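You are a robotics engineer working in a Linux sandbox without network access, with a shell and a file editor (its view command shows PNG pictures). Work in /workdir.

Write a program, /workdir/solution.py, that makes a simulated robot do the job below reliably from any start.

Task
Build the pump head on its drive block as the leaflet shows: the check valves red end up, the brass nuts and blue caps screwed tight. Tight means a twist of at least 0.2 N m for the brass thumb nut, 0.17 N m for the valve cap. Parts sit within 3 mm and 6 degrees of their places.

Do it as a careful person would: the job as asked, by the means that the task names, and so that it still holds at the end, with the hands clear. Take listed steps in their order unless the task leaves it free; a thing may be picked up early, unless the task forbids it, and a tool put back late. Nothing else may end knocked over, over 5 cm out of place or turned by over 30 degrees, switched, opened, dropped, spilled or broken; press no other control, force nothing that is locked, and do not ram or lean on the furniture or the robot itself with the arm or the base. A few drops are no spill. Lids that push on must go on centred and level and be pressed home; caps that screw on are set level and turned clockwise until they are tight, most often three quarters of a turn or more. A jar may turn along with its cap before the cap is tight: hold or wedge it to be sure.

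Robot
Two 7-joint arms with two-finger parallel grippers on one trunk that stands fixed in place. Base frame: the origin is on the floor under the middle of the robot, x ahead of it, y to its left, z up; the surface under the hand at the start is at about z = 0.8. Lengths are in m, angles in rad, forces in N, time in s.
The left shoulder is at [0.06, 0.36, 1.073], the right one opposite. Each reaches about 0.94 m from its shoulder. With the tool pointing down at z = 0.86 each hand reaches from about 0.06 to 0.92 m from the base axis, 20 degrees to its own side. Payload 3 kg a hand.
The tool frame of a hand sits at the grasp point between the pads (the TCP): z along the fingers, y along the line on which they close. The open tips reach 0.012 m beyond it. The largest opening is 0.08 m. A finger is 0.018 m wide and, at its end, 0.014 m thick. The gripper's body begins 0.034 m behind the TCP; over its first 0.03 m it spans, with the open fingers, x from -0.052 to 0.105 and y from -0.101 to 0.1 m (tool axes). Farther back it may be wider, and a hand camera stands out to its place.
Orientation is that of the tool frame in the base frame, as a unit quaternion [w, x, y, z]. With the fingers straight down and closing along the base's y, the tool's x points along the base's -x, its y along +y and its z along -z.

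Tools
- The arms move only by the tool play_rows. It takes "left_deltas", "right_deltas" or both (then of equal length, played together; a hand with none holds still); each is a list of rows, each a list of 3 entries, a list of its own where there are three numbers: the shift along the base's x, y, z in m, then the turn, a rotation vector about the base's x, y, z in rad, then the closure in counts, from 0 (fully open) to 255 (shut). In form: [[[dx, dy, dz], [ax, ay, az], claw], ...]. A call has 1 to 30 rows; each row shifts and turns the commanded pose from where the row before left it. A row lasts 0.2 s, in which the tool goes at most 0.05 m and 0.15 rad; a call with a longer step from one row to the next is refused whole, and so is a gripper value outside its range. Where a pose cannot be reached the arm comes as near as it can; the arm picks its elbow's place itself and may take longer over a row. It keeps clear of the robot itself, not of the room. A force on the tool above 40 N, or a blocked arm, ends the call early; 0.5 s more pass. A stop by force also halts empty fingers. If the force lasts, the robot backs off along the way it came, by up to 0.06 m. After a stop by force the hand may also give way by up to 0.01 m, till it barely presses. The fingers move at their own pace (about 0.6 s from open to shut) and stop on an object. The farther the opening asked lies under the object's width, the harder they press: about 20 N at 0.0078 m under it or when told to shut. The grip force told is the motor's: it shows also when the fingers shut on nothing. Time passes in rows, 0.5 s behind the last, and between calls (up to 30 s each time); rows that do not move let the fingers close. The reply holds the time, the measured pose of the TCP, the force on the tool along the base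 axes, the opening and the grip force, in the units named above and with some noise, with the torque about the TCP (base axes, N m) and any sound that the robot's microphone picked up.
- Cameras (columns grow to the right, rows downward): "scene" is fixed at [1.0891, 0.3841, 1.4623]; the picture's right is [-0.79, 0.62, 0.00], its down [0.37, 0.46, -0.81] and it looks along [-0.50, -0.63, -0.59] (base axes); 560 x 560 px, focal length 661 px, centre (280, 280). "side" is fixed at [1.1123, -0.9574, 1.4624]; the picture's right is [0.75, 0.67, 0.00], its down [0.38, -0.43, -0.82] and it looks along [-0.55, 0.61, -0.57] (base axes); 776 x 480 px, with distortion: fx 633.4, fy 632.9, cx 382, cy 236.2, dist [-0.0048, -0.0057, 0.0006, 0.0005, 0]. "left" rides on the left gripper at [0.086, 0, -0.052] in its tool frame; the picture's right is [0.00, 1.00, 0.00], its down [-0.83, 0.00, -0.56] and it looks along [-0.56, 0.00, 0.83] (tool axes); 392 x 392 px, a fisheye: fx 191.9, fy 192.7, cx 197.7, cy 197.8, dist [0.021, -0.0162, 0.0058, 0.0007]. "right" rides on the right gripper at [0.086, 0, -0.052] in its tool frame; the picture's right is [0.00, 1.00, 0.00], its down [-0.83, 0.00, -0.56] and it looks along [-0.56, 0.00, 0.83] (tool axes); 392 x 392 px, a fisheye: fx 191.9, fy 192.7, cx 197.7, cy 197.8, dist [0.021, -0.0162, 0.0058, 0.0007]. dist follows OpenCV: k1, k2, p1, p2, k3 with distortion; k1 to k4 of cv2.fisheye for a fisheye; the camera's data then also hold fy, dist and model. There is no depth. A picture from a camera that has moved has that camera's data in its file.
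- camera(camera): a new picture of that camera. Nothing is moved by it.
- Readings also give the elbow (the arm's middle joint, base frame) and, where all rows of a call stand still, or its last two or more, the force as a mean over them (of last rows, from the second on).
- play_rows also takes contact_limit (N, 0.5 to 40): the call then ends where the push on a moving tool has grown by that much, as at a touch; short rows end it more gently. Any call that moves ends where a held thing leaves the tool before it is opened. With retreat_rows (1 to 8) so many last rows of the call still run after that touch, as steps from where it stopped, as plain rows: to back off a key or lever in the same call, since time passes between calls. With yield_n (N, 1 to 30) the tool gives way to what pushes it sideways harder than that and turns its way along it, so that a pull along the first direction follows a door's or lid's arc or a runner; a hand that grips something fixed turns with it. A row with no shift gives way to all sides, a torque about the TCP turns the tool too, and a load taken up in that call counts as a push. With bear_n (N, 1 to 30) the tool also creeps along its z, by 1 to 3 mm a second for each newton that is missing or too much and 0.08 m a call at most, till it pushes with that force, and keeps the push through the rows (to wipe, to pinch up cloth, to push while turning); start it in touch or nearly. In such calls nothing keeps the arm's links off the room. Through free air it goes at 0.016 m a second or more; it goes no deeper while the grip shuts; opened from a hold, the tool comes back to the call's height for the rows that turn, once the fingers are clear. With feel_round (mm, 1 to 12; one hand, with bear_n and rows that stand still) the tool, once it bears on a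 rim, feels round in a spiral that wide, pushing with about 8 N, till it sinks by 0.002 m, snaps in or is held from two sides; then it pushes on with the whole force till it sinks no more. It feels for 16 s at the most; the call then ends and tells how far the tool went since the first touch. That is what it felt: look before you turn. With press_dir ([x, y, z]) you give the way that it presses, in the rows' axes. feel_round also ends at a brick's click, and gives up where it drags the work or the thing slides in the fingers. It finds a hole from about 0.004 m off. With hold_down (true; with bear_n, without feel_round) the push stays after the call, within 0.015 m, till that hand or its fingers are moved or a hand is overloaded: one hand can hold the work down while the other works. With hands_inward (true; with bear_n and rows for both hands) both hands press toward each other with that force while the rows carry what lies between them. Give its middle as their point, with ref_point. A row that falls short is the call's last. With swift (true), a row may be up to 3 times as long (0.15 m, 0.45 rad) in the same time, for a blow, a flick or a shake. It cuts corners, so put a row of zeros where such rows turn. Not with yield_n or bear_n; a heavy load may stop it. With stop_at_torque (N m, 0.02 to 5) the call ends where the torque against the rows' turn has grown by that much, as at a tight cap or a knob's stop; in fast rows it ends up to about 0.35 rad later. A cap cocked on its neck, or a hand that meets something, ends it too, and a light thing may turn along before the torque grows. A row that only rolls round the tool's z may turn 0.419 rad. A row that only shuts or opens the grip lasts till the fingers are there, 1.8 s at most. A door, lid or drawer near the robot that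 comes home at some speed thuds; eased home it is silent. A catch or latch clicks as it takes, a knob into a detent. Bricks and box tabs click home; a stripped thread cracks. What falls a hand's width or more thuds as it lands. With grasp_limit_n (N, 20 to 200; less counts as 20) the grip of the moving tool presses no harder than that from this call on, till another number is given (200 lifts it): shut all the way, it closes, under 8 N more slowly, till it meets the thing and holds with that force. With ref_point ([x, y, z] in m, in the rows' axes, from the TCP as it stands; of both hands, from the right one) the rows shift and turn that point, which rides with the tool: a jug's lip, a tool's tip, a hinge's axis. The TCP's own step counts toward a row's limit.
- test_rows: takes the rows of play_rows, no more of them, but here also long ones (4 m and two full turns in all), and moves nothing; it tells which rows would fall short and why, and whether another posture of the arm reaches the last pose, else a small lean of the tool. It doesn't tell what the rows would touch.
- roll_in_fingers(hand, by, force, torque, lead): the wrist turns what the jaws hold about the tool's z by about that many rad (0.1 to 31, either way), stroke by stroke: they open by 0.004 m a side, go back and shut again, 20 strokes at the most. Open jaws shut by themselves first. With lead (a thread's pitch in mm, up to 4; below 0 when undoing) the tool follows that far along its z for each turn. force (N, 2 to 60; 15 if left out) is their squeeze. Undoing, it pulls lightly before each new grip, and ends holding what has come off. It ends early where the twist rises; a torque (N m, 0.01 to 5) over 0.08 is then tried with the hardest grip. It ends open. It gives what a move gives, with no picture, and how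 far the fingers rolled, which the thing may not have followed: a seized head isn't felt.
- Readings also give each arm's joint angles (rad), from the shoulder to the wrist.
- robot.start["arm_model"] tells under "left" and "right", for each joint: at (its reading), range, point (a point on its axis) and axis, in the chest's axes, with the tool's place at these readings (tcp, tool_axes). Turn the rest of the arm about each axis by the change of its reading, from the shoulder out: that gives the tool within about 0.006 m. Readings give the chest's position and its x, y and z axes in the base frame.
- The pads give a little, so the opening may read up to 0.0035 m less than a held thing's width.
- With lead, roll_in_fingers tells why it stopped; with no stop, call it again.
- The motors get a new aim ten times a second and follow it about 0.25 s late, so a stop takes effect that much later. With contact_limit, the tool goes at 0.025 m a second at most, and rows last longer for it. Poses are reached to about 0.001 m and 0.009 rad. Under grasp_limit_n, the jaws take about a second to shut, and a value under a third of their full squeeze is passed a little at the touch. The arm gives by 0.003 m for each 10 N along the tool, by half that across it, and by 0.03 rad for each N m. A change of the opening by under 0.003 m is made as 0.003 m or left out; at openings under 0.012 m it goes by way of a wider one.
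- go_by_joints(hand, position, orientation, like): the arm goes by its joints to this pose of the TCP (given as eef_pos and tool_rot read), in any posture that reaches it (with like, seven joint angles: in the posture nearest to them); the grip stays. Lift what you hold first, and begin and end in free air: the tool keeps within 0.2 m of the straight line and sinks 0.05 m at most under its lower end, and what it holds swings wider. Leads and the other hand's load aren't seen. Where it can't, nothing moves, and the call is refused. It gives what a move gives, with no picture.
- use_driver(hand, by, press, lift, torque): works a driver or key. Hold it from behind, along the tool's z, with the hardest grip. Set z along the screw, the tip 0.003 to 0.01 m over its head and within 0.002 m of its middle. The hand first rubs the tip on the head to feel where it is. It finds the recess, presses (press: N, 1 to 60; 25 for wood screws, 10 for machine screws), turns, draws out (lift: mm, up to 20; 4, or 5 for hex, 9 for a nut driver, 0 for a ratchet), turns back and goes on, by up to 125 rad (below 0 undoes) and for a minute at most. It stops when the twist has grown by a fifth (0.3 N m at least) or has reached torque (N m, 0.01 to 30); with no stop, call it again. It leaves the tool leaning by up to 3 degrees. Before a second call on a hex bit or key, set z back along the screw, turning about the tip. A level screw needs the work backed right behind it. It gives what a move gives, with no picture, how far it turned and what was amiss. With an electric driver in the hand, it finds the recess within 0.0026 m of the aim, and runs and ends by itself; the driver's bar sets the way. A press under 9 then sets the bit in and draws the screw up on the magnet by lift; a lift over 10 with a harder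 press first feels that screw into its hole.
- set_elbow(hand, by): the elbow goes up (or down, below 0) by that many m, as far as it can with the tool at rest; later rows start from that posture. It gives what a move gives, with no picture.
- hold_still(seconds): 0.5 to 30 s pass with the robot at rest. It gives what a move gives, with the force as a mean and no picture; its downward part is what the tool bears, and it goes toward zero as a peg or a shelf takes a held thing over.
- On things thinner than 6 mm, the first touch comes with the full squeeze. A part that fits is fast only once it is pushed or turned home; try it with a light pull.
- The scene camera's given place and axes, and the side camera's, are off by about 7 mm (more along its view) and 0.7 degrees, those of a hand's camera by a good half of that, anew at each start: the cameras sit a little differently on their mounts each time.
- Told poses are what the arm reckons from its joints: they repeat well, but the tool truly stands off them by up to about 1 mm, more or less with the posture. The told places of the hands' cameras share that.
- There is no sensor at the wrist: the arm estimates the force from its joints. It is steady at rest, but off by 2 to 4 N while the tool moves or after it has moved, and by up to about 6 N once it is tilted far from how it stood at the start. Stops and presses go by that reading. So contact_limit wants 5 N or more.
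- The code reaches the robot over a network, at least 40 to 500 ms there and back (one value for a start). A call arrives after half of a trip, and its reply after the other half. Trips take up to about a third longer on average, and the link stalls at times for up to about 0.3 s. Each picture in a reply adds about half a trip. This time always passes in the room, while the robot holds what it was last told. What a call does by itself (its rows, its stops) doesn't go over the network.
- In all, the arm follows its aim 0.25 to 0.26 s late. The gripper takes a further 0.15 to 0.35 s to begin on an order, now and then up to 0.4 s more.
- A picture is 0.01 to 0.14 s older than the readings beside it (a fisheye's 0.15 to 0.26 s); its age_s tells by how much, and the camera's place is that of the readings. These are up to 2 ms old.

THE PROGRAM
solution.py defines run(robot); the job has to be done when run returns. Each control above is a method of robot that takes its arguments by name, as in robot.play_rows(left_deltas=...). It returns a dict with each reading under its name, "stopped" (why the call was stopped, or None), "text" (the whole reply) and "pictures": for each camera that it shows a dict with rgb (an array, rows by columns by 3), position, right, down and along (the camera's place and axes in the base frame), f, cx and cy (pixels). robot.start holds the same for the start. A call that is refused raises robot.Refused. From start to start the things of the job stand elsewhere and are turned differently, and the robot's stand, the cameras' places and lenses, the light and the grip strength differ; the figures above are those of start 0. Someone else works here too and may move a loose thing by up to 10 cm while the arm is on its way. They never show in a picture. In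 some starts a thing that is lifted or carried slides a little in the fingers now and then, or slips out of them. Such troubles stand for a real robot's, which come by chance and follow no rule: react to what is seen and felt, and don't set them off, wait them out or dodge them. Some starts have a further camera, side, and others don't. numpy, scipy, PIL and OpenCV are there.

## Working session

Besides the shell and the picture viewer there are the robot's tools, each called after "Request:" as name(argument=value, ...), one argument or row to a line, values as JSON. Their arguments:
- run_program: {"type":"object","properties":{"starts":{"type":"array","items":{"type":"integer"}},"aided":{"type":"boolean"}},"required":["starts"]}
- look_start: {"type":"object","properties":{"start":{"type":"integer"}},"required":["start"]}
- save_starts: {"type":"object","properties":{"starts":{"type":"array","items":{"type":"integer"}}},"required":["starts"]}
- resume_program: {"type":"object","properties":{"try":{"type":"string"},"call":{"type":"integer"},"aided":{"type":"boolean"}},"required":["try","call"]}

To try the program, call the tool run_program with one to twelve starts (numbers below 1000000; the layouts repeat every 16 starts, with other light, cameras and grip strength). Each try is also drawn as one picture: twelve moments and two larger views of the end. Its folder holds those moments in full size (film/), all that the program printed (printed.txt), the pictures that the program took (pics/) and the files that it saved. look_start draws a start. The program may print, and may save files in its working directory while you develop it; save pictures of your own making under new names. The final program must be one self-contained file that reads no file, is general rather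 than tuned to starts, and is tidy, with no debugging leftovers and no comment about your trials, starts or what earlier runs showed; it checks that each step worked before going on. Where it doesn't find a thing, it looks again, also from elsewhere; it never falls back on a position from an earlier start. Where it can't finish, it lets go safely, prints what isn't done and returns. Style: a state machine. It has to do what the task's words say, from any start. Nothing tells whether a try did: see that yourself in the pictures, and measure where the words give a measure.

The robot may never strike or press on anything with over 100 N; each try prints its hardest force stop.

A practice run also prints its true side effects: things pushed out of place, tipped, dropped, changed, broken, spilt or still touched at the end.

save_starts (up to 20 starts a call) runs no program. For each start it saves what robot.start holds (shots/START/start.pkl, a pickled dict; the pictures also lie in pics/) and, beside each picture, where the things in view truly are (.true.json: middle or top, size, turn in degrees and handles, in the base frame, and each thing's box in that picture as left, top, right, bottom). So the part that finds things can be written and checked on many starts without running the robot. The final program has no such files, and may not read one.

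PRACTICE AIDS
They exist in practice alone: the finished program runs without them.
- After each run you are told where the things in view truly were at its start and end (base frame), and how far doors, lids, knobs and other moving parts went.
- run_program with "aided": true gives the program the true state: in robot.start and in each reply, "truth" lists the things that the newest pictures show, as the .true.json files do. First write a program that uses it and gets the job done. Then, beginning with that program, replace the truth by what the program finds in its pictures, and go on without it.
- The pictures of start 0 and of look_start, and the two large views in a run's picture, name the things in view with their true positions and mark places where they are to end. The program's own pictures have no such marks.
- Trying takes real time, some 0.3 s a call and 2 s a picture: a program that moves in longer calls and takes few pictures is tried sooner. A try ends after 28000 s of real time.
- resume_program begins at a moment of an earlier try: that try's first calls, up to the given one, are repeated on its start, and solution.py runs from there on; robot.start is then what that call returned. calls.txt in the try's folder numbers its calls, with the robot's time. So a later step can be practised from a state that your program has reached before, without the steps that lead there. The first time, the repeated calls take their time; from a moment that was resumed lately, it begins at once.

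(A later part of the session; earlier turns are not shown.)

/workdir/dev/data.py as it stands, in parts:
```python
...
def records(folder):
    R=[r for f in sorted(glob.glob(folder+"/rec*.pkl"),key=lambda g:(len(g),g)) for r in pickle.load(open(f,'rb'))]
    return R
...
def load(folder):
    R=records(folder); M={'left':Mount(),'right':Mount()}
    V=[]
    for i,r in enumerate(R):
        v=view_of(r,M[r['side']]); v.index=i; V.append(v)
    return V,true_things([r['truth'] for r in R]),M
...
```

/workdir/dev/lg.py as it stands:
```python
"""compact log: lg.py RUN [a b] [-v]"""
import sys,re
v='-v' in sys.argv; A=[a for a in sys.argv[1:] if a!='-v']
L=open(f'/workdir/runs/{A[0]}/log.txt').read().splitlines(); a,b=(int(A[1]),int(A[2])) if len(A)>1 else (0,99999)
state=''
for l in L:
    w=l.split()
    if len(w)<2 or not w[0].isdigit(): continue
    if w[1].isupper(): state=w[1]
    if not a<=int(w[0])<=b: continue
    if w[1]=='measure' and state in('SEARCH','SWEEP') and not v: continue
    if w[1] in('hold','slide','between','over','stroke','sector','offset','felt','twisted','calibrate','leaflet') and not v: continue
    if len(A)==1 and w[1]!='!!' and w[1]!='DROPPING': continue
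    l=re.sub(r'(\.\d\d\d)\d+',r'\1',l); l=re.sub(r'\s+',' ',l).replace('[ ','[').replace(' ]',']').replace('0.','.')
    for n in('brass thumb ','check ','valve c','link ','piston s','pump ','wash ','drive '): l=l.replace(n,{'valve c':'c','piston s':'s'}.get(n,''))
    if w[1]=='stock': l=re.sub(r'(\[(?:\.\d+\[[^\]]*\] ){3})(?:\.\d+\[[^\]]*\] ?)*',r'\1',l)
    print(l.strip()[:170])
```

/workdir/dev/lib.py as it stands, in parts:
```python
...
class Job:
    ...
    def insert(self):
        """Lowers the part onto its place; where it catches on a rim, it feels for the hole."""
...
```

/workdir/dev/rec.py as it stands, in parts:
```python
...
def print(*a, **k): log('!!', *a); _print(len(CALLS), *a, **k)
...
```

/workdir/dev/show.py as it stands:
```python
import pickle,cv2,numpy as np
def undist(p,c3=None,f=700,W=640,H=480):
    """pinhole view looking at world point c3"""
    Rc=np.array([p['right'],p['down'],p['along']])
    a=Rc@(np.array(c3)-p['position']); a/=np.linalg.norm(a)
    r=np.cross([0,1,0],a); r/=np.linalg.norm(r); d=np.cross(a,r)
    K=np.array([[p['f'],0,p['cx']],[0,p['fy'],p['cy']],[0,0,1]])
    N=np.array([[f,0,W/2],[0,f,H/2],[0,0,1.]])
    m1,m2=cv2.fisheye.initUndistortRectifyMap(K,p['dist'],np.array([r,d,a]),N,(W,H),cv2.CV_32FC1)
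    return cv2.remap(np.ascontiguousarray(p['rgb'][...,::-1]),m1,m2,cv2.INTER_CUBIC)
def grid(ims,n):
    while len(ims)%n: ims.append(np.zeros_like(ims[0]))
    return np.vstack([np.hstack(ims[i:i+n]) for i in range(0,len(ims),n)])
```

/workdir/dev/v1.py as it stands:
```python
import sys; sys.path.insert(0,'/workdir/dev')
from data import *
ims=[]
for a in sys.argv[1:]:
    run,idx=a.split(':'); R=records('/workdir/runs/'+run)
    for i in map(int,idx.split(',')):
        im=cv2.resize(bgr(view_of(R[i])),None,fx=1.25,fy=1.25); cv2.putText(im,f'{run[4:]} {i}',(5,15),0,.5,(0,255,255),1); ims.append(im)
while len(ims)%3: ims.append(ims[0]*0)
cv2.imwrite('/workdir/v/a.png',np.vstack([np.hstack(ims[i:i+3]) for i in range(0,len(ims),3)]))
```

Request:
run_program(
  starts=[174,178,180,181,182,183,184,185,186,187,188,189],
)

```text
start 174: the program ran to its end; ended at 1160 s after 1026 calls; force stops 1, the hardest at 50 N; side effects: none; picture: runs/048_start174/film.png
truly, at the start (base frame, m): pump drive block middle [0.682, -0.243, 0.852], turned 105.0 degrees; wash plate middle [0.729, -0.471, 0.809], turned -50.0 degrees; pump head middle [0.623, -0.562, 0.821], turned -83.0 degrees; piston middle [0.61, -0.045, 0.839], turned 90.0 degrees; piston seal middle [0.53, -0.012, 0.804], turned -46.0 degrees; check valve middle [0.864, -0.117, 0.812], turned -82.0 degrees; piston middle [0.61, 0.0, 0.839], turned 90.0 degrees; piston seal middle [0.428, -0.016, 0.804], turned 123.0 degrees; check valve middle [0.719, 0.139, 0.812], turned 125.0 degrees; link capillary middle [0.665, 0.003, 0.823], turned -96.0 degrees; brass thumb nut middle [0.827, -0.304, 0.808], turned 122.0 degrees; valve cap middle [0.821, -0.076, 0.813], turned 82.0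 degrees; brass thumb nut middle [0.547, -0.381, 0.808], turned 177.0 degrees; valve cap middle [0.831, -0.256, 0.813], turned 22.0 degrees; leaflet middle [0.416, -0.405, 0.933], turned 90.0 degrees; piston holder middle [0.61, 0.03, 0.81], turned 90.0 degrees
truly, at the end (base frame, m): pump drive block middle [0.682, -0.243, 0.852], turned 105.0 degrees; wash plate middle [0.682, -0.243, 0.859], turned 105.0 degrees; pump head middle [0.682, -0.244, 0.889], turned -75.0 degrees; piston middle [0.688, -0.268, 0.859], turned 72.0 degrees; piston seal middle [0.688, -0.268, 0.873], turned -61.0 degrees; check valve middle [0.864, -0.117, 0.812], turned -82.0 degrees; piston middle [0.675, -0.219, 0.859], turned 76.0 degrees; piston seal middle [0.675, -0.219, 0.873], turned 94.0 degrees; check valve middle [0.719, 0.139, 0.812], turned 125.0 degrees; link capillary middle [0.665, 0.003, 0.823], turned -96.0 degrees; brass thumb nut middle [0.827, -0.304, 0.808], turned 122.0 degrees; valve cap middle [0.821, -0.076, 0.813], turned 82.0 degrees; brass thumb nut middle [0.547, -0.381, 0.808], turned 177.0 degrees; valve cap middle [0.831, -0.256, 0.813], turned 22.0 degrees; leaflet middle [0.416, -0.405, 0.933], turned 90.0 degrees
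315 the pump head has slid in the fingers
342 the brass thumb nut is not where it was
358 the brass thumb nut is not where it was
374 the brass thumb nut is not where it was
391 the brass thumb nut is not where it was
407 the brass thumb nut is not where it was
423 the brass thumb nut is not where it was
439 the brass thumb nut is not where it was
455 the brass thumb nut is not where it was
471 the brass thumb nut is not where it was
487 the brass thumb nut is not where it was
503 the brass thumb nut is not where it was
519 the brass thumb nut is not where it was
535 the brass thumb nut is not where it was
551 the brass thumb nut is not where it was
567 the brass thumb nut is not where it was
583 the brass thumb nut is not where it was
599 the brass thumb nut is not where it was
615 the brass thumb nut is not where it was
631 the brass thumb nut is not where it was
647 the brass thumb nut is not where it was
663 the brass thumb nut is not where it was
679 the brass thumb nut is not where it was
695 the brass thumb nut is not where it was
712 the brass thumb nut is not where it was
729 the brass thumb nut is not where it was
732 not done: a brass thumb nut is not fitted; a brass thumb nut is not fitted; a check valve is not fitted; a check valve is not fitted; a valve cap is not fitted; a valve cap is not fitted; a link capillary is not fitted

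start 178: the program ran to its end; ended at 2322 s after 1649 calls; force stops 1, the hardest at 40 N; side effects: none; picture: runs/048_start178/film.png
truly, at the start (base frame, m): pump drive block middle [0.662, -0.306, 0.852], turned 89.0 degrees; wash plate middle [0.944, -0.438, 0.809], turned 89.0 degrees; pump head middle [0.614, -0.616, 0.821], turned -66.0 degrees; piston middle [0.552, -0.127, 0.839], turned 97.0 degrees; piston seal middle [0.575, -0.273, 0.804], turned 159.0 degrees; check valve middle [0.79, -0.197, 0.812], turned -168.0 degrees; piston middle [0.546, -0.083, 0.839], turned 97.0 degrees; piston seal middle [0.751, -0.029, 0.804], turned 46.0 degrees; check valve middle [0.613, 0.044, 0.812], turned 151.0 degrees; link capillary middle [0.599, 0.134, 0.823], turned 13.0 degrees; brass thumb nut middle [0.767, -0.368, 0.808], turned 124.0 degrees; valve cap middle [0.816, -0.131, 0.813], turned -144.0 degrees; brass thumb nut middle [0.582, -0.451, 0.808], turned 131.0 degrees; valve cap middle [0.78, -0.444, 0.813], turned -106.0 degrees; leaflet middle [0.421, -0.482, 0.933], turned 89.0 degrees; piston holder middle [0.542, -0.053, 0.81], turned 97.0 degrees
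truly, at the end (base frame, m): pump drive block middle [0.661, -0.306, 0.852], turned 88.0 degrees; wash plate middle [0.661, -0.306, 0.859], turned 88.0 degrees; pump head middle [0.661, -0.306, 0.889], turned 88.0 degrees; piston middle [0.66, -0.331, 0.859], turned 77.0 degrees; piston seal middle [0.66, -0.33, 0.872], turned 159.0 degrees; check valve middle [0.66, -0.331, 0.908], turned 161.0 degrees; piston middle [0.661, -0.281, 0.859], turned 76.0 degrees; piston seal middle [0.661, -0.281, 0.872], turned 11.0 degrees; check valve middle [0.662, -0.281, 0.908], turned 121.0 degrees; link capillary middle [0.661, -0.306, 0.945], turned -91.0 degrees; brass thumb nut middle [0.659, -0.374, 0.904], turned 104.0 degrees; valve cap middle [0.662, -0.281, 0.917], turned 176.0 degrees; brass thumb nut middle [0.662, -0.238, 0.904], turned 119.0 degrees; valve cap middle [0.661, -0.331, 0.917], turned -131.0 degrees; leaflet middle [0.421, -0.482, 0.933], turned 89.0 degrees
233 set_down: the wash plate has left the fingers
354 the piston seal is not where it was
671 tighten: the right wrist did not get round (stopped in row 18 (right hand): the force on the tool passed its limit at 40 N (the readings are from after the stop); the commanded pose is now the measured one)
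1343 the link capillary has turned in the fingers
1410 done: all parts are seated, and the nuts and caps took their twist

start 180: the program ran to its end; ended at 1966 s after 1401 calls; force stops 0; side effects: none; picture: runs/048_start180/film.png
truly, at the start (base frame, m): pump drive block middle [0.555, -0.261, 0.852], turned -91.0 degrees; wash plate middle [0.821, -0.315, 0.809], turned -161.0 degrees; pump head middle [0.654, -0.557, 0.821], turned 23.0 degrees; piston middle [0.559, -0.075, 0.839], turned 86.0 degrees; piston seal middle [0.465, -0.174, 0.804], turned -35.0 degrees; check valve middle [0.668, -0.202, 0.812], turned 37.0 degrees; piston middle [0.562, -0.03, 0.839], turned 86.0 degrees; piston seal middle [0.744, 0.087, 0.804], turned -83.0 degrees; check valve middle [0.504, 0.053, 0.812], turned 88.0 degrees; link capillary middle [0.663, 0.11, 0.823], turned -92.0 degrees; brass thumb nut middle [0.754, -0.141, 0.808], turned 75.0 degrees; valve cap middle [0.449, -0.233, 0.813], turned 165.0 degrees; brass thumb nut middle [0.832, -0.184, 0.808], turned 8.0 degrees; valve cap middle [0.475, -0.037, 0.813], turned -94.0 degrees; piston holder middle [0.564, 0.0, 0.81], turned 86.0 degrees; leaflet middle [0.381, -0.512, 0.933], turned 90.0 degrees
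truly, at the end (base frame, m): pump drive block middle [0.554, -0.261, 0.852], turned -92.0 degrees; wash plate middle [0.554, -0.261, 0.859], turned -92.0 degrees; pump head middle [0.554, -0.261, 0.889], turned 88.0 degrees; piston middle [0.554, -0.286, 0.859], turned 73.0 degrees; piston seal middle [0.554, -0.286, 0.872], turned -110.0 degrees; check valve middle [0.553, -0.286, 0.908], turned 51.0 degrees; piston middle [0.555, -0.236, 0.859], turned 54.0 degrees; piston seal middle [0.555, -0.236, 0.872], turned 177.0 degrees; check valve middle [0.555, -0.236, 0.908], turned 56.0 degrees; link capillary middle [0.554, -0.261, 0.945], turned -92.0 degrees; brass thumb nut middle [0.552, -0.329, 0.904], turned 42.0 degrees; valve cap middle [0.555, -0.236, 0.917], turned 93.0 degrees; brass thumb nut middle [0.556, -0.193, 0.904], turned -28.0 degrees; valve cap middle [0.553, -0.286, 0.917], turned -161.0 degrees; leaflet middle [0.381, -0.512, 0.933], turned 90.0 degrees
144 pick: the piston is not in the fingers
968 pick: the valve cap is not between the fingers
1207 done: all parts are seated, and the nuts and caps took their twist

start 181: the program ran to its end; ended at 2997 s after 2285 calls; force stops 0; side effects: none; picture: runs/048_start181/film.png
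truly, at the start (base frame, m): pump drive block middle [0.67, -0.13, 0.852], turned 90.0 degrees; wash plate middle [0.809, -0.452, 0.809], turned 177.0 degrees; pump head middle [0.608, -0.398, 0.821], turned 108.0 degrees; piston middle [0.646, 0.03, 0.839], turned 91.0 degrees; piston seal middle [0.553, 0.08, 0.804], turned 142.0 degrees; check valve middle [0.772, -0.093, 0.812], turned 150.0 degrees; piston middle [0.645, 0.075, 0.839], turned 91.0 degrees; piston seal middle [0.768, 0.209, 0.804], turned 153.0 degrees; check valve middle [0.728, 0.122, 0.812], turned -152.0 degrees; link capillary middle [0.853, 0.061, 0.823], turned 71.0 degrees; brass thumb nut middle [0.553, -0.113, 0.808], turned -176.0 degrees; valve cap middle [0.787, -0.153, 0.813], turned -4.0 degrees; brass thumb nut middle [0.774, -0.005, 0.808], turned -145.0 degrees; valve cap middle [0.825, -0.073, 0.813], turned -9.0 degrees; leaflet middle [0.433, -0.417, 0.933], turned 94.0 degrees; piston holder middle [0.645, 0.105, 0.81], turned 91.0 degrees
truly, at the end (base frame, m): pump drive block middle [0.669, -0.13, 0.852], turned 89.0 degrees; wash plate middle [0.669, -0.131, 0.859], turned 89.0 degrees; pump head middle [0.67, -0.13, 0.889], turned 89.0 degrees; piston middle [0.669, -0.156, 0.859], turned 78.0 degrees; piston seal middle [0.669, -0.155, 0.872], turned 111.0 degrees; check valve middle [0.669, -0.155, 0.908], turned 51.0 degrees; piston middle [0.669, -0.106, 0.859], turned 16.0 degrees; piston seal middle [0.669, -0.106, 0.872], turned 123.0 degrees; check valve middle [0.67, -0.105, 0.908], turned -155.0 degrees; link capillary middle [0.669, -0.131, 0.945], turned -91.0 degrees; brass thumb nut middle [0.668, -0.198, 0.904], turned -25.0 degrees; valve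 cap middle [0.669, -0.155, 0.917], turned -10.0 degrees; brass thumb nut middle [0.67, -0.062, 0.904], turned 167.0 degrees; valve cap middle [0.67, -0.105, 0.917], turned -5.0 degrees; leaflet middle [0.433, -0.417, 0.933], turned 94.0 degrees
142 carry: the piston has left the fingers
264 carry: the wash plate has left the fingers
365 the wash plate has slid in the fingers
524 pick: the brass thumb nut has left the fingers
574 the brass thumb nut is not where it was
618 set_down: the brass thumb nut has left the fingers
1081 pick: the check valve has left the fingers
1413 carry: the valve cap has left the fingers
1480 carry: the valve cap has left the fingers
1559 insert: the valve cap does not go in
1859 the link capillary has turned in the fingers
1859 the link capillary has slid in the fingers
1902 done: all parts are seated, and the nuts and caps took their twist

start 182: the program ran to its end; ended at 2181 s after 1562 calls; force stops 0; side effects: none; picture: runs/048_start182/film.png
truly, at the start (base frame, m): pump drive block middle [0.724, 0.131, 0.852], turned -90.0 degrees; wash plate middle [0.763, 0.415, 0.809], turned 8.0 degrees; pump head middle [0.596, 0.345, 0.821], turned -115.0 degrees; piston middle [0.779, -0.049, 0.839], turned -90.0 degrees; piston seal middle [0.565, -0.164, 0.804], turned -60.0 degrees; check valve middle [0.58, 0.094, 0.812], turned 138.0 degrees; piston middle [0.779, -0.094, 0.839], turned -90.0 degrees; piston seal middle [0.859, -0.193, 0.804], turned -153.0 degrees; check valve middle [0.633, -0.269, 0.812], turned -57.0 degrees; link capillary middle [0.531, -0.091, 0.823], turned 158.0 degrees; brass thumb nut middle [0.448, 0.083, 0.808], turned 107.0 degrees; valve cap middle [0.816, 0.046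, 0.813], turned 86.0 degrees; brass thumb nut middle [0.513, 0.136, 0.808], turned 174.0 degrees; valve cap middle [0.531, 0.046, 0.813], turned 118.0 degrees; check valve holder middle [0.7, -0.06, 0.807], turned -90.0 degrees
truly, at the end (base frame, m): pump drive block middle [0.723, 0.132, 0.852], turned -91.0 degrees; wash plate middle [0.723, 0.132, 0.859], turned -91.0 degrees; pump head middle [0.723, 0.132, 0.889], turned -90.0 degrees; piston middle [0.723, 0.107, 0.859], turned -75.0 degrees; piston seal middle [0.723, 0.107, 0.872], turned -31.0 degrees; check valve middle [0.723, 0.107, 0.908], turned 153.0 degrees; piston middle [0.723, 0.157, 0.859], turned 65.0 degrees; piston seal middle [0.723, 0.157, 0.872], turned -109.0 degrees; link capillary middle [0.723, 0.132, 0.945], turned -90.0 degrees; brass thumb nut middle [0.724, 0.2, 0.904], turned 90.0 degrees; valve cap middle [0.724, 0.157, 0.917], turned 76.0 degrees; brass thumb nut middle [0.722, 0.064, 0.904], turned 158.0 degrees; valve cap middle [0.723, 0.107, 0.917], turned 108.0 degrees
171 carry: the piston has left the fingers
1338 done: all parts are seated, and the nuts and caps took their twist

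start 183: the program ran to its end; ended at 2134 s after 1423 calls; force stops 0; side effects: none; picture: runs/048_start183/film.png
truly, at the start (base frame, m): pump drive block middle [0.727, -0.25, 0.852], turned -166.0 degrees; wash plate middle [0.639, -0.625, 0.809], turned -154.0 degrees; pump head middle [0.676, -0.466, 0.821], turned 58.0 degrees; piston middle [0.543, -0.051, 0.839], turned 93.0 degrees; piston seal middle [0.609, 0.004, 0.804], turned 15.0 degrees; check valve middle [0.595, -0.101, 0.812], turned 44.0 degrees; piston middle [0.541, -0.006, 0.839], turned 93.0 degrees; piston seal middle [0.58, -0.154, 0.804], turned -80.0 degrees; check valve middle [0.906, -0.089, 0.812], turned 130.0 degrees; link capillary middle [0.751, -0.024, 0.823], turned 4.0 degrees; brass thumb nut middle [0.573, -0.194, 0.808], turned -108.0 degrees; valve cap middle [0.401, 0.033, 0.813], turned 47.0 degrees; brass thumb nut middle [0.748, -0.068, 0.808], turned 147.0 degrees; valve cap middle [0.632, 0.057, 0.813], turned -30.0 degrees; leaflet middle [0.44, -0.523, 0.933], turned 90.0 degrees; piston holder middle [0.539, 0.024, 0.81], turned 93.0 degrees
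truly, at the end (base frame, m): pump drive block middle [0.727, -0.25, 0.852], turned -166.0 degrees; wash plate middle [0.727, -0.25, 0.859], turned -166.0 degrees; pump head middle [0.727, -0.25, 0.889], turned 14.0 degrees; piston middle [0.703, -0.256, 0.859], turned 68.0 degrees; piston seal middle [0.751, -0.243, 0.872], turned -5.0 degrees; check valve middle [0.703, -0.256, 0.908], turned 28.0 degrees; piston middle [0.751, -0.244, 0.859], turned 71.0 degrees; piston seal middle [0.703, -0.256, 0.872], turned -83.0 degrees; check valve middle [0.751, -0.243, 0.908], turned 144.0 degrees; link capillary middle [0.727, -0.249, 0.945], turned 14.0 degrees; brass thumb nut middle [0.661, -0.266, 0.904], turned -170.0 degrees; valve cap middle [0.752, -0.244, 0.917], turned -10.0 degrees; brass thumb nut middle [0.793, -0.233, 0.904], turned 105.0 degrees; valve cap middle [0.703, -0.256, 0.917], turned -70.0 degrees; leaflet middle [0.441, -0.524, 0.933], turned 90.0 degrees
1231 done: all parts are seated, and the nuts and caps took their twist

start 184: the program ran to its end; ended at 2304 s after 1565 calls; force stops 1, the hardest at 40 N; side effects: none; picture: runs/048_start184/film.png
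truly, at the start (base frame, m): pump drive block middle [0.586, -0.167, 0.852], turned 53.0 degrees; wash plate middle [0.643, -0.487, 0.809], turned -42.0 degrees; pump head middle [0.816, -0.226, 0.821], turned 123.0 degrees; piston middle [0.588, 0.044, 0.839], turned 93.0 degrees; piston seal middle [0.592, -0.022, 0.804], turned 15.0 degrees; check valve middle [0.69, 0.146, 0.812], turned -27.0 degrees; piston middle [0.586, 0.089, 0.839], turned 93.0 degrees; piston seal middle [0.801, -0.102, 0.804], turned 163.0 degrees; check valve middle [0.459, 0.141, 0.812], turned 156.0 degrees; link capillary middle [0.67, 0.226, 0.823], turned -52.0 degrees; brass thumb nut middle [0.76, -0.039, 0.808], turned -146.0 degrees; valve cap middle [0.718, -0.103, 0.813], turned -85.0 degrees; brass thumb nut middle [0.84, -0.024, 0.808], turned -119.0 degrees; valve cap middle [0.782, 0.074, 0.813], turned 51.0 degrees; piston holder middle [0.584, 0.119, 0.81], turned 93.0 degrees; leaflet middle [0.365, -0.398, 0.933], turned 89.0 degrees
truly, at the end (base frame, m): pump drive block middle [0.584, -0.169, 0.852], turned 51.0 degrees; wash plate middle [0.584, -0.17, 0.859], turned 51.0 degrees; pump head middle [0.585, -0.17, 0.889], turned 51.0 degrees; piston middle [0.569, -0.189, 0.859], turned 84.0 degrees; piston seal middle [0.569, -0.189, 0.872], turned 5.0 degrees; check valve middle [0.6, -0.15, 0.908], turned -50.0 degrees; piston middle [0.6, -0.15, 0.859], turned 63.0 degrees; piston seal middle [0.6, -0.15, 0.872], turned 96.0 degrees; check valve middle [0.569, -0.189, 0.908], turned 133.0 degrees; link capillary middle [0.584, -0.17, 0.945], turned 51.0 degrees; brass thumb nut middle [0.542, -0.223, 0.904], turned 167.0 degrees; valve cap middle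 [0.569, -0.189, 0.917], turned -112.0 degrees; brass thumb nut middle [0.627, -0.116, 0.904], turned -164.0 degrees; valve cap middle [0.6, -0.15, 0.917], turned 16.0 degrees; leaflet middle [0.365, -0.398, 0.933], turned 89.0 degrees
1028 tighten: the right wrist did not get round (stopped in row 18 (right hand): the force on the tool passed its limit at 40 N (the readings are from after the stop); the commanded pose is now the measured one)
1350 done: all parts are seated, and the nuts and caps took their twist

start 185: the program ran to its end; ended at 2374 s after 1730 calls; force stops 0; side effects: none; picture: runs/048_start185/film.png
truly, at the start (base frame, m): pump drive block middle [0.713, -0.225, 0.852], turned -116.0 degrees; wash plate middle [0.592, -0.464, 0.809], turned -97.0 degrees; pump head middle [0.66, -0.54, 0.821], turned 84.0 degrees; piston middle [0.606, -0.048, 0.839], turned 95.0 degrees; piston seal middle [0.538, -0.057, 0.804], turned 29.0 degrees; check valve middle [0.662, -0.402, 0.812], turned -114.0 degrees; piston middle [0.602, -0.004, 0.839], turned 95.0 degrees; piston seal middle [0.849, 0.141, 0.804], turned -74.0 degrees; check valve middle [0.874, 0.016, 0.812], turned -29.0 degrees; link capillary middle [0.694, 0.069, 0.823], turned -15.0 degrees; brass thumb nut middle [0.919, -0.185, 0.808], turned 53.0 degrees; valve cap middle [0.563, -0.102, 0.813], turned -13.0 degrees; brass thumb nut middle [0.562, -0.213, 0.808], turned -74.0 degrees; valve cap middle [0.519, -0.008, 0.813], turned -78.0 degrees; leaflet middle [0.428, -0.428, 0.933], turned 90.0 degrees; piston holder middle [0.6, 0.026, 0.81], turned 95.0 degrees
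truly, at the end (base frame, m): pump drive block middle [0.711, -0.226, 0.852], turned -117.0 degrees; wash plate middle [0.712, -0.226, 0.859], turned -117.0 degrees; pump head middle [0.712, -0.225, 0.889], turned 63.0 degrees; piston middle [0.7, -0.248, 0.859], turned 75.0 degrees; piston seal middle [0.7, -0.248, 0.872], turned 18.0 degrees; check valve middle [0.7, -0.248, 0.908], turned -111.0 degrees; piston middle [0.723, -0.203, 0.859], turned 78.0 degrees; piston seal middle [0.723, -0.203, 0.872], turned -55.0 degrees; check valve middle [0.723, -0.203, 0.908], turned -70.0 degrees; link capillary middle [0.712, -0.225, 0.945], turned -117.0 degrees; brass thumb nut middle [0.742, -0.165, 0.904], turned 108.0 degrees; valve cap middle [0.7, -0.247, 0.917], turned -45.0 degrees; brass thumb nut middle [0.681, -0.286, 0.904], turned -103.0 degrees; valve cap middle [0.723, -0.203, 0.917], turned -119.0 degrees; leaflet middle [0.427, -0.427, 0.933], turned 90.0 degrees
286 set_down: the piston seal has left the fingers
664 carry: the brass thumb nut has left the fingers
717 the brass thumb nut is not where it was
1470 done: all parts are seated, and the nuts and caps took their twist

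start 186: the program ran to its end; ended at 1648 s after 1386 calls; force stops 0; side effects: none; picture: runs/048_start186/film.png
truly, at the start (base frame, m): pump drive block middle [0.688, -0.203, 0.852], turned 176.0 degrees; wash plate middle [0.795, -0.474, 0.809], turned -56.0 degrees; pump head middle [0.667, -0.465, 0.821], turned 71.0 degrees; piston middle [0.574, -0.071, 0.839], turned 98.0 degrees; piston seal middle [0.731, -0.008, 0.804], turned -143.0 degrees; check valve middle [0.473, -0.09, 0.812], turned 159.0 degrees; piston middle [0.568, -0.027, 0.839], turned 98.0 degrees; piston seal middle [0.529, -0.124, 0.804], turned -25.0 degrees; check valve middle [0.489, 0.029, 0.812], turned 10.0 degrees; link capillary middle [0.507, -0.17, 0.823], turned 11.0 degrees; brass thumb nut middle [0.574, -0.476, 0.808], turned 58.0 degrees; valve cap middle [0.865, -0.252, 0.813], turned 99.0 degrees; brass thumb nut middle [0.744, -0.083, 0.808], turned -174.0 degrees; valve cap middle [0.716, -0.325, 0.813], turned -119.0 degrees; leaflet middle [0.38, -0.423, 0.933], turned 93.0 degrees; piston holder middle [0.563, 0.003, 0.81], turned 98.0 degrees
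truly, at the end (base frame, m): pump drive block middle [0.688, -0.204, 0.852], turned 176.0 degrees; wash plate middle [0.688, -0.203, 0.859], turned 176.0 degrees; pump head middle [0.688, -0.203, 0.889], turned -4.0 degrees; piston middle [0.713, -0.205, 0.859], turned 85.0 degrees; piston seal middle [0.663, -0.201, 0.872], turned -163.0 degrees; check valve middle [0.713, -0.205, 0.908], turned 140.0 degrees; piston middle [0.663, -0.202, 0.859], turned 72.0 degrees; piston seal middle [0.713, -0.205, 0.872], turned -57.0 degrees; check valve middle [0.664, -0.201, 0.908], turned -24.0 degrees; link capillary middle [0.688, -0.203, 0.945], turned -4.0 degrees; brass thumb nut middle [0.62, -0.199, 0.904], turned 53.0 degrees; valve cap middle [0.663, -0.201, 0.917], turned 82.0 degrees; brass thumb nut middle [0.756, -0.209, 0.904], turned 154.0 degrees; valve cap middle [0.713, -0.205, 0.917], turned -134.0 degrees; leaflet middle [0.38, -0.423, 0.933], turned 93.0 degrees
317 pick: the brass thumb nut has left the fingers
1195 done: all parts are seated, and the nuts and caps took their twist

start 187: the program ran to its end; ended at 2055 s after 1640 calls; force stops 0; side effects: none; picture: runs/048_start187/film.png
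truly, at the start (base frame, m): pump drive block middle [0.544, -0.11, 0.852], turned 4.0 degrees; wash plate middle [0.803, -0.198, 0.809], turned 156.0 degrees; pump head middle [0.834, -0.11, 0.821], turned -179.0 degrees; piston middle [0.62, 0.033, 0.839], turned 97.0 degrees; piston seal middle [0.684, 0.203, 0.804], turned 6.0 degrees; check valve middle [0.73, -0.102, 0.812], turned -147.0 degrees; piston middle [0.615, 0.078, 0.839], turned 97.0 degrees; piston seal middle [0.793, -0.04, 0.804], turned 47.0 degrees; check valve middle [0.741, 0.033, 0.812], turned 109.0 degrees; link capillary middle [0.877, -0.037, 0.823], turned -42.0 degrees; brass thumb nut middle [0.641, -0.228, 0.808], turned 105.0 degrees; valve cap middle [0.69, -0.113, 0.813], turned -33.0 degrees; brass thumb nut middle [0.67, -0.341, 0.808], turned 17.0 degrees; valve cap middle [0.482, 0.104, 0.813], turned -8.0 degrees; leaflet middle [0.421, -0.414, 0.933], turned 89.0 degrees; piston holder middle [0.611, 0.108, 0.81], turned 97.0 degrees
truly, at the end (base frame, m): pump drive block middle [0.544, -0.111, 0.852], turned 3.0 degrees; wash plate middle [0.544, -0.111, 0.859], turned -177.0 degrees; pump head middle [0.544, -0.111, 0.889], turned -177.0 degrees; piston middle [0.519, -0.112, 0.859], turned 79.0 degrees; piston seal middle [0.569, -0.109, 0.872], turned -44.0 degrees; check valve middle [0.519, -0.112, 0.908], turned -128.0 degrees; piston middle [0.569, -0.11, 0.859], turned 79.0 degrees; piston seal middle [0.519, -0.112, 0.872], turned -56.0 degrees; check valve middle [0.569, -0.11, 0.908], turned 23.0 degrees; link capillary middle [0.544, -0.111, 0.945], turned 3.0 degrees; brass thumb nut middle [0.476, -0.115, 0.904], turned 92.0 degrees; valve cap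 middle [0.519, -0.112, 0.917], turned -8.0 degrees; brass thumb nut middle [0.612, -0.107, 0.904], turned 23.0 degrees; valve cap middle [0.569, -0.11, 0.917], turned -60.0 degrees; leaflet middle [0.421, -0.414, 0.933], turned 89.0 degrees
171 pick: the wash plate has left the fingers
1437 done: all parts are seated, and the nuts and caps took their twist

start 188: the program ran to its end; ended at 2349 s after 1871 calls; force stops 0; side effects: none; picture: runs/048_start188/film.png
truly, at the start (base frame, m): pump drive block middle [0.677, -0.166, 0.852], turned -65.0 degrees; wash plate middle [0.884, -0.432, 0.809], turned 9.0 degrees; pump head middle [0.626, -0.497, 0.821], turned 15.0 degrees; piston middle [0.61, 0.005, 0.839], turned 90.0 degrees; piston seal middle [0.526, -0.092, 0.804], turned 8.0 degrees; check valve middle [0.805, -0.099, 0.812], turned 140.0 degrees; piston middle [0.61, 0.05, 0.839], turned 90.0 degrees; piston seal middle [0.758, 0.064, 0.804], turned -38.0 degrees; check valve middle [0.676, 0.112, 0.812], turned -161.0 degrees; link capillary middle [0.548, 0.056, 0.823], turned 167.0 degrees; brass thumb nut middle [0.734, -0.375, 0.808], turned 105.0 degrees; valve cap middle [0.934, -0.301, 0.813], turned 20.0 degrees; brass thumb nut middle [0.759, -0.316, 0.808], turned -28.0 degrees; valve cap middle [0.87, -0.129, 0.813], turned 119.0 degrees; leaflet middle [0.415, -0.415, 0.933], turned 91.0 degrees; piston holder middle [0.61, 0.08, 0.81], turned 90.0 degrees
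truly, at the end (base frame, m): pump drive block middle [0.675, -0.166, 0.852], turned -65.0 degrees; wash plate middle [0.675, -0.166, 0.859], turned 115.0 degrees; pump head middle [0.674, -0.166, 0.889], turned 115.0 degrees; piston middle [0.685, -0.189, 0.859], turned 70.0 degrees; piston seal middle [0.685, -0.189, 0.872], turned 3.0 degrees; check valve middle [0.684, -0.189, 0.908], turned 135.0 degrees; piston middle [0.664, -0.144, 0.859], turned -154.0 degrees; piston seal middle [0.664, -0.144, 0.872], turned 77.0 degrees; check valve middle [0.664, -0.144, 0.908], turned 119.0 degrees; link capillary middle [0.674, -0.166, 0.945], turned 114.0 degrees; brass thumb nut middle [0.646, -0.105, 0.904], turned 102.0 degrees; valve cap middle [0.664, -0.143, 0.917], turned -2.0 degrees; brass thumb nut middle [0.703, -0.228, 0.904], turned -78.0 degrees; valve cap middle [0.684, -0.189, 0.917], turned 104.0 degrees; leaflet middle [0.415, -0.416, 0.933], turned 91.0 degrees
141 carry: the piston has left the fingers
184 set_down: the piston has left the fingers
311 pick: the wash plate has left the fingers
467 pick: the piston seal is not between the fingers
508 set_down: the piston seal has left the fingers
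1577 done: all parts are seated, and the nuts and caps took their twist

start 189: the program ran to its end; ended at 2583 s after 1597 calls; force stops 0; side effects: none; picture: runs/048_start189/film.png
truly, at the start (base frame, m): pump drive block middle [0.601, -0.089, 0.852], turned 143.0 degrees; wash plate middle [0.705, -0.243, 0.809], turned 9.0 degrees; pump head middle [0.675, -0.368, 0.821], turned 90.0 degrees; piston middle [0.587, 0.089, 0.839], turned 94.0 degrees; piston seal middle [0.74, 0.267, 0.804], turned 23.0 degrees; check valve middle [0.534, 0.172, 0.812], turned 151.0 degrees; piston middle [0.584, 0.134, 0.839], turned 94.0 degrees; piston seal middle [0.499, 0.197, 0.804], turned 176.0 degrees; check valve middle [0.437, 0.163, 0.812], turned 50.0 degrees; link capillary middle [0.683, 0.256, 0.823], turned -51.0 degrees; brass thumb nut middle [0.505, -0.381, 0.808], turned 52.0 degrees; valve cap middle [0.791, -0.048, 0.813], turned 159.0 degrees; brass thumb nut middle [0.552, -0.33, 0.808], turned 2.0 degrees; valve cap middle [0.865, 0.169, 0.813], turned 152.0 degrees; leaflet middle [0.365, -0.315, 0.933], turned 90.0 degrees; piston holder middle [0.582, 0.164, 0.81], turned 94.0 degrees
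truly, at the end (base frame, m): pump drive block middle [0.599, -0.091, 0.852], turned 141.0 degrees; wash plate middle [0.598, -0.091, 0.859], turned 141.0 degrees; pump head middle [0.598, -0.091, 0.889], turned 141.0 degrees; piston middle [0.618, -0.107, 0.859], turned 96.0 degrees; piston seal middle [0.579, -0.076, 0.872], turned 29.0 degrees; check valve middle [0.617, -0.107, 0.908], turned 68.0 degrees; piston middle [0.579, -0.076, 0.859], turned 83.0 degrees; piston seal middle [0.618, -0.107, 0.872], turned 168.0 degrees; check valve middle [0.579, -0.076, 0.908], turned 11.0 degrees; link capillary middle [0.598, -0.091, 0.945], turned -39.0 degrees; brass thumb nut middle [0.546, -0.048, 0.904], turned -67.0 degrees; valve cap middle [0.617, -0.107, 0.917], turned 115.0 degrees; brass thumb nut middle [0.651, -0.134, 0.904], turned -5.0 degrees; valve cap middle [0.579, -0.076, 0.917], turned 114.0 degrees; leaflet middle [0.365, -0.315, 0.933], turned 90.0 degrees
215 pick: the piston seal is not between the fingers
1381 done: all parts are seated, and the nuts and caps took their twist
```

```bash
cd /workdir; export OMP_NUM_THREADS=1; python dev/lg.py 048_start174 95 375 -v | grep -v "^[0-9]* measure .*\] merit .[5-9]" | cut -c1-150 | head -90; python - <<'E'
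import sys; sys.path.insert(0,'/workdir/dev')
from data import *
C=pickle.load(open('/workdir/runs/048_start174/calls.pkl','rb'))
for i,c in enumerate(C):
    if c['reply'].get('stopped') and 'limit' in c['reply']['stopped']: print(i,c['tag'],c['reply']['stopped'][:100])
E
python dev/v1.py 048_start174:$(python - <<'E'
import sys; sys.path.insert(0,'/workdir/dev')
from data import *
R=records('/workdir/runs/048_start174'); print(','.join(str(i) for i,r in enumerate(R) if 308<r['call']<=345))
E
)
```

```text
95 stock piston holder [.74[.61 .029] .51[.735 -.472] .43[.621 -.575]]
95 stock valve holder [.76[.719 -.036] .58[.756 -.503] .57[.703 -.441]]
95 stock plate [.56[.729 -.471] .31[1.092 -.624] .00[.623 -.566]]
95 stock head [.65[.623 -.562] .40[.629 -.609] .40[.617 -.513]]
95 stock cap [.69[.821 -.076] .66[.831 -.256] .00[.549 -.38] ]
95 stock nut [.58[.548 -.382] .56[.827 -.304] .21[1.086 -.75] ]
95 stock capillary [.58[.665 .002] .28[.667 -.047] .26[.346 -.245]]
95 stock seal [.54[.53 -.012] .53[.428 -.017] .18[.866 -.119] ]
95 stock valve [.71[.864 -.117] .69[.719 .139] .09[.412 -.802] ]
95 stock piston [.60[.61 -.] .59[.61 -.045] .20[.433 -.003] ]
95 PLAN t190 piston@[.610 -.000 .806]/9.0
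95 APPROACH t190 piston@[.610 -.045 .806]/9.0 right [.61 -.045 .843 4.451 . .] spot None
103 PICK t220 piston@[.610 -.045 .806]/9.0
108 between sup .65 #39
111 hold [-.09 -.11 -.09] sup .66 w .012 [#40]
111 slide .66 [-. . -.] [. -. -.]
111 CARRY t231 piston@[.610 -.046 .830]/9.0
113 hold [-.08 .21 -.08] sup .56 w .012 [#41]
113 slide .56 [. . -.1] [-. -. -.]
115 hold [-.13 .03 -.09] sup .61 w .012 [#42]
115 slide .60 [-. -. -.] [-. -. -.]
117 hold [-.06 .26 -.03] sup .59 w .012 [#43]
117 slide .59 [-. -. .] [-. -. -.]
117 INSERT t240 piston@[.689 -.267 .930]/75.3
121 hold [-.14 -.33 -.11] sup .65 w .012 [#44]
121 slide .65 [. -. -.1] [. -. .]
122 insert .035 -.300
122 LET_GO t250 piston@[.688 -.268 .835]/75.6
123 INSPECT t251 piston@[.688 -.268 .836]/75.4
131 seated .665 [-.000 -.000 -.000] [#45 #46 #47]
131 PLAN t260 piston@[.610 -.000 .806]/9.0
131 APPROACH t260 piston@[.610 -.000 .806]/9.0 right [.61 -. .843 4.451 . .] spot None
137 measure piston [-.4 -.3 .8] merit .45 [#48 #49 #50]
137 PICK t270 piston@[.609 -.000 .806]/9.0
142 between sup .37 #51
145 hold [-.08 -.35 .1] sup .67 w .012 [#52]
145 slide .69 [-.2 . .3] [. . .]
145 CARRY t280 piston@[.609 -.001 .830]/9.0
147 hold [-.09 -.12 -.01] sup .67 w .012 [#53]
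147 slide .65 [-.1 . .] [. . .]
149 hold [-.17 .03 -.03] sup .70 w .012 [#54]
149 slide .70 [-.1 . .1] [-. . -.]
151 hold [-.05 .29 .01] sup .71 w .012 [#55]
151 slide .70 [-. . .] [. . .]
151 INSERT t290 piston@[.675 -.221 .930]/75.7
157 hold [-. .39 .01] sup .66 w .012 [#56]
157 slide .66 [-. -. .] [. -. -.]
158 insert .035 .400
158 LET_GO t301 piston@[.675 -.220 .835]/75.7
159 INSPECT t302 piston@[.675 -.219 .836]/75.4
167 seated .569 [.000 -.000 -.000] [#57 #58 #59]
167 PLAN t313 plate@[.729 -.470 .8]/129.9
167 APPROACH t313 plate@[.729 -.470 .8]/129.9 right [.729 -.471 .822 2.268 . .] spot None
174 PICK t325 plate@[.729 -.471 .8]/13.0
181 between sup .67 #63
184 hold [.08 -.29 -.51] sup .82 w .031 [#64]
184 slide .82 [.1 -. -.2] [. .2 .]
184 CARRY t337 plate@[.728 -.471 .824]/13.1
187 hold [-.13 .02 -.29] sup .76 w .031 [#65]
187 slide .78 [.1 . -.1] [-. .1 .]
189 hold [-.14 .19 -.22] sup .80 w .031 [#66]
189 slide .79 [.2 . -.1] [. .3 .]
191 hold [.03 .07 -.39] sup .80 w .031 [#67]
191 slide .80 [. -. -.1] [-. .1 .]
191 INSERT t351 plate@[.682 -.243 .930]/-74.6
197 hold [-.16 .09 -.26] sup .73 w .031 [#68]
197 slide .73 [.5 -.1 -.4] [. .8 -.2]
198 insert .052 -.500
198 LET_GO t363 plate@[.682 -.243 .852]/-74.7
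199 INSPECT t364 plate@[.682 -.243 .852]/-74.6
207 seated .521 [.000 -.000 .002] [#69 #70 #71]
207 PUSH_HOME t374 plate@[.681 -.243 .852]/-74.6
222 push .000 3.800
222 INSPECT t391 plate@[.681 -.243 .850]/-74.6
230 seated .517 [.001 -.000 .001] [#72 #73 #74]
230 PLAN t401 seal@[.427 -.016 .8]/-.0
230 APPROACH t401 seal@[.529 -.012 .8]/.0 right [.53 -.012 .814 4.451 . .] spot None
236 PICK t413 seal@[.530 -.012 .8]/.0
243 between sup .67 #78
246 hold [-.35 -.15 -.33] sup .64 w .013 [#79]
246 slide .66 [.1 .1 -.2] [-. -. -.]
246 CARRY t425 seal@[.529 -.012 .824]/.2
248 hold [-.3 -.35 -.25] sup .59 w .013 [#80]
248 slide .58 [-. -.1 -.1] [-. . -.]
250 hold [-.31 -.16 -.29] sup .62 w .013 [#81]
250 slide .63 [.1 -. -.1] [. . -.]
252 hold [-.3 -.44 -.26] sup .61 w .013 [#82]
252 slide .61 [. -. -.] [. -. .]
252 offset .582 [.000 -.000 .]
252 INSERT t436 seal@[.688 -.267 .929]/-14.8
312 pick stopped in row 1 (right hand): the force on the tool passed its limit at 50 N (the readings are from
```

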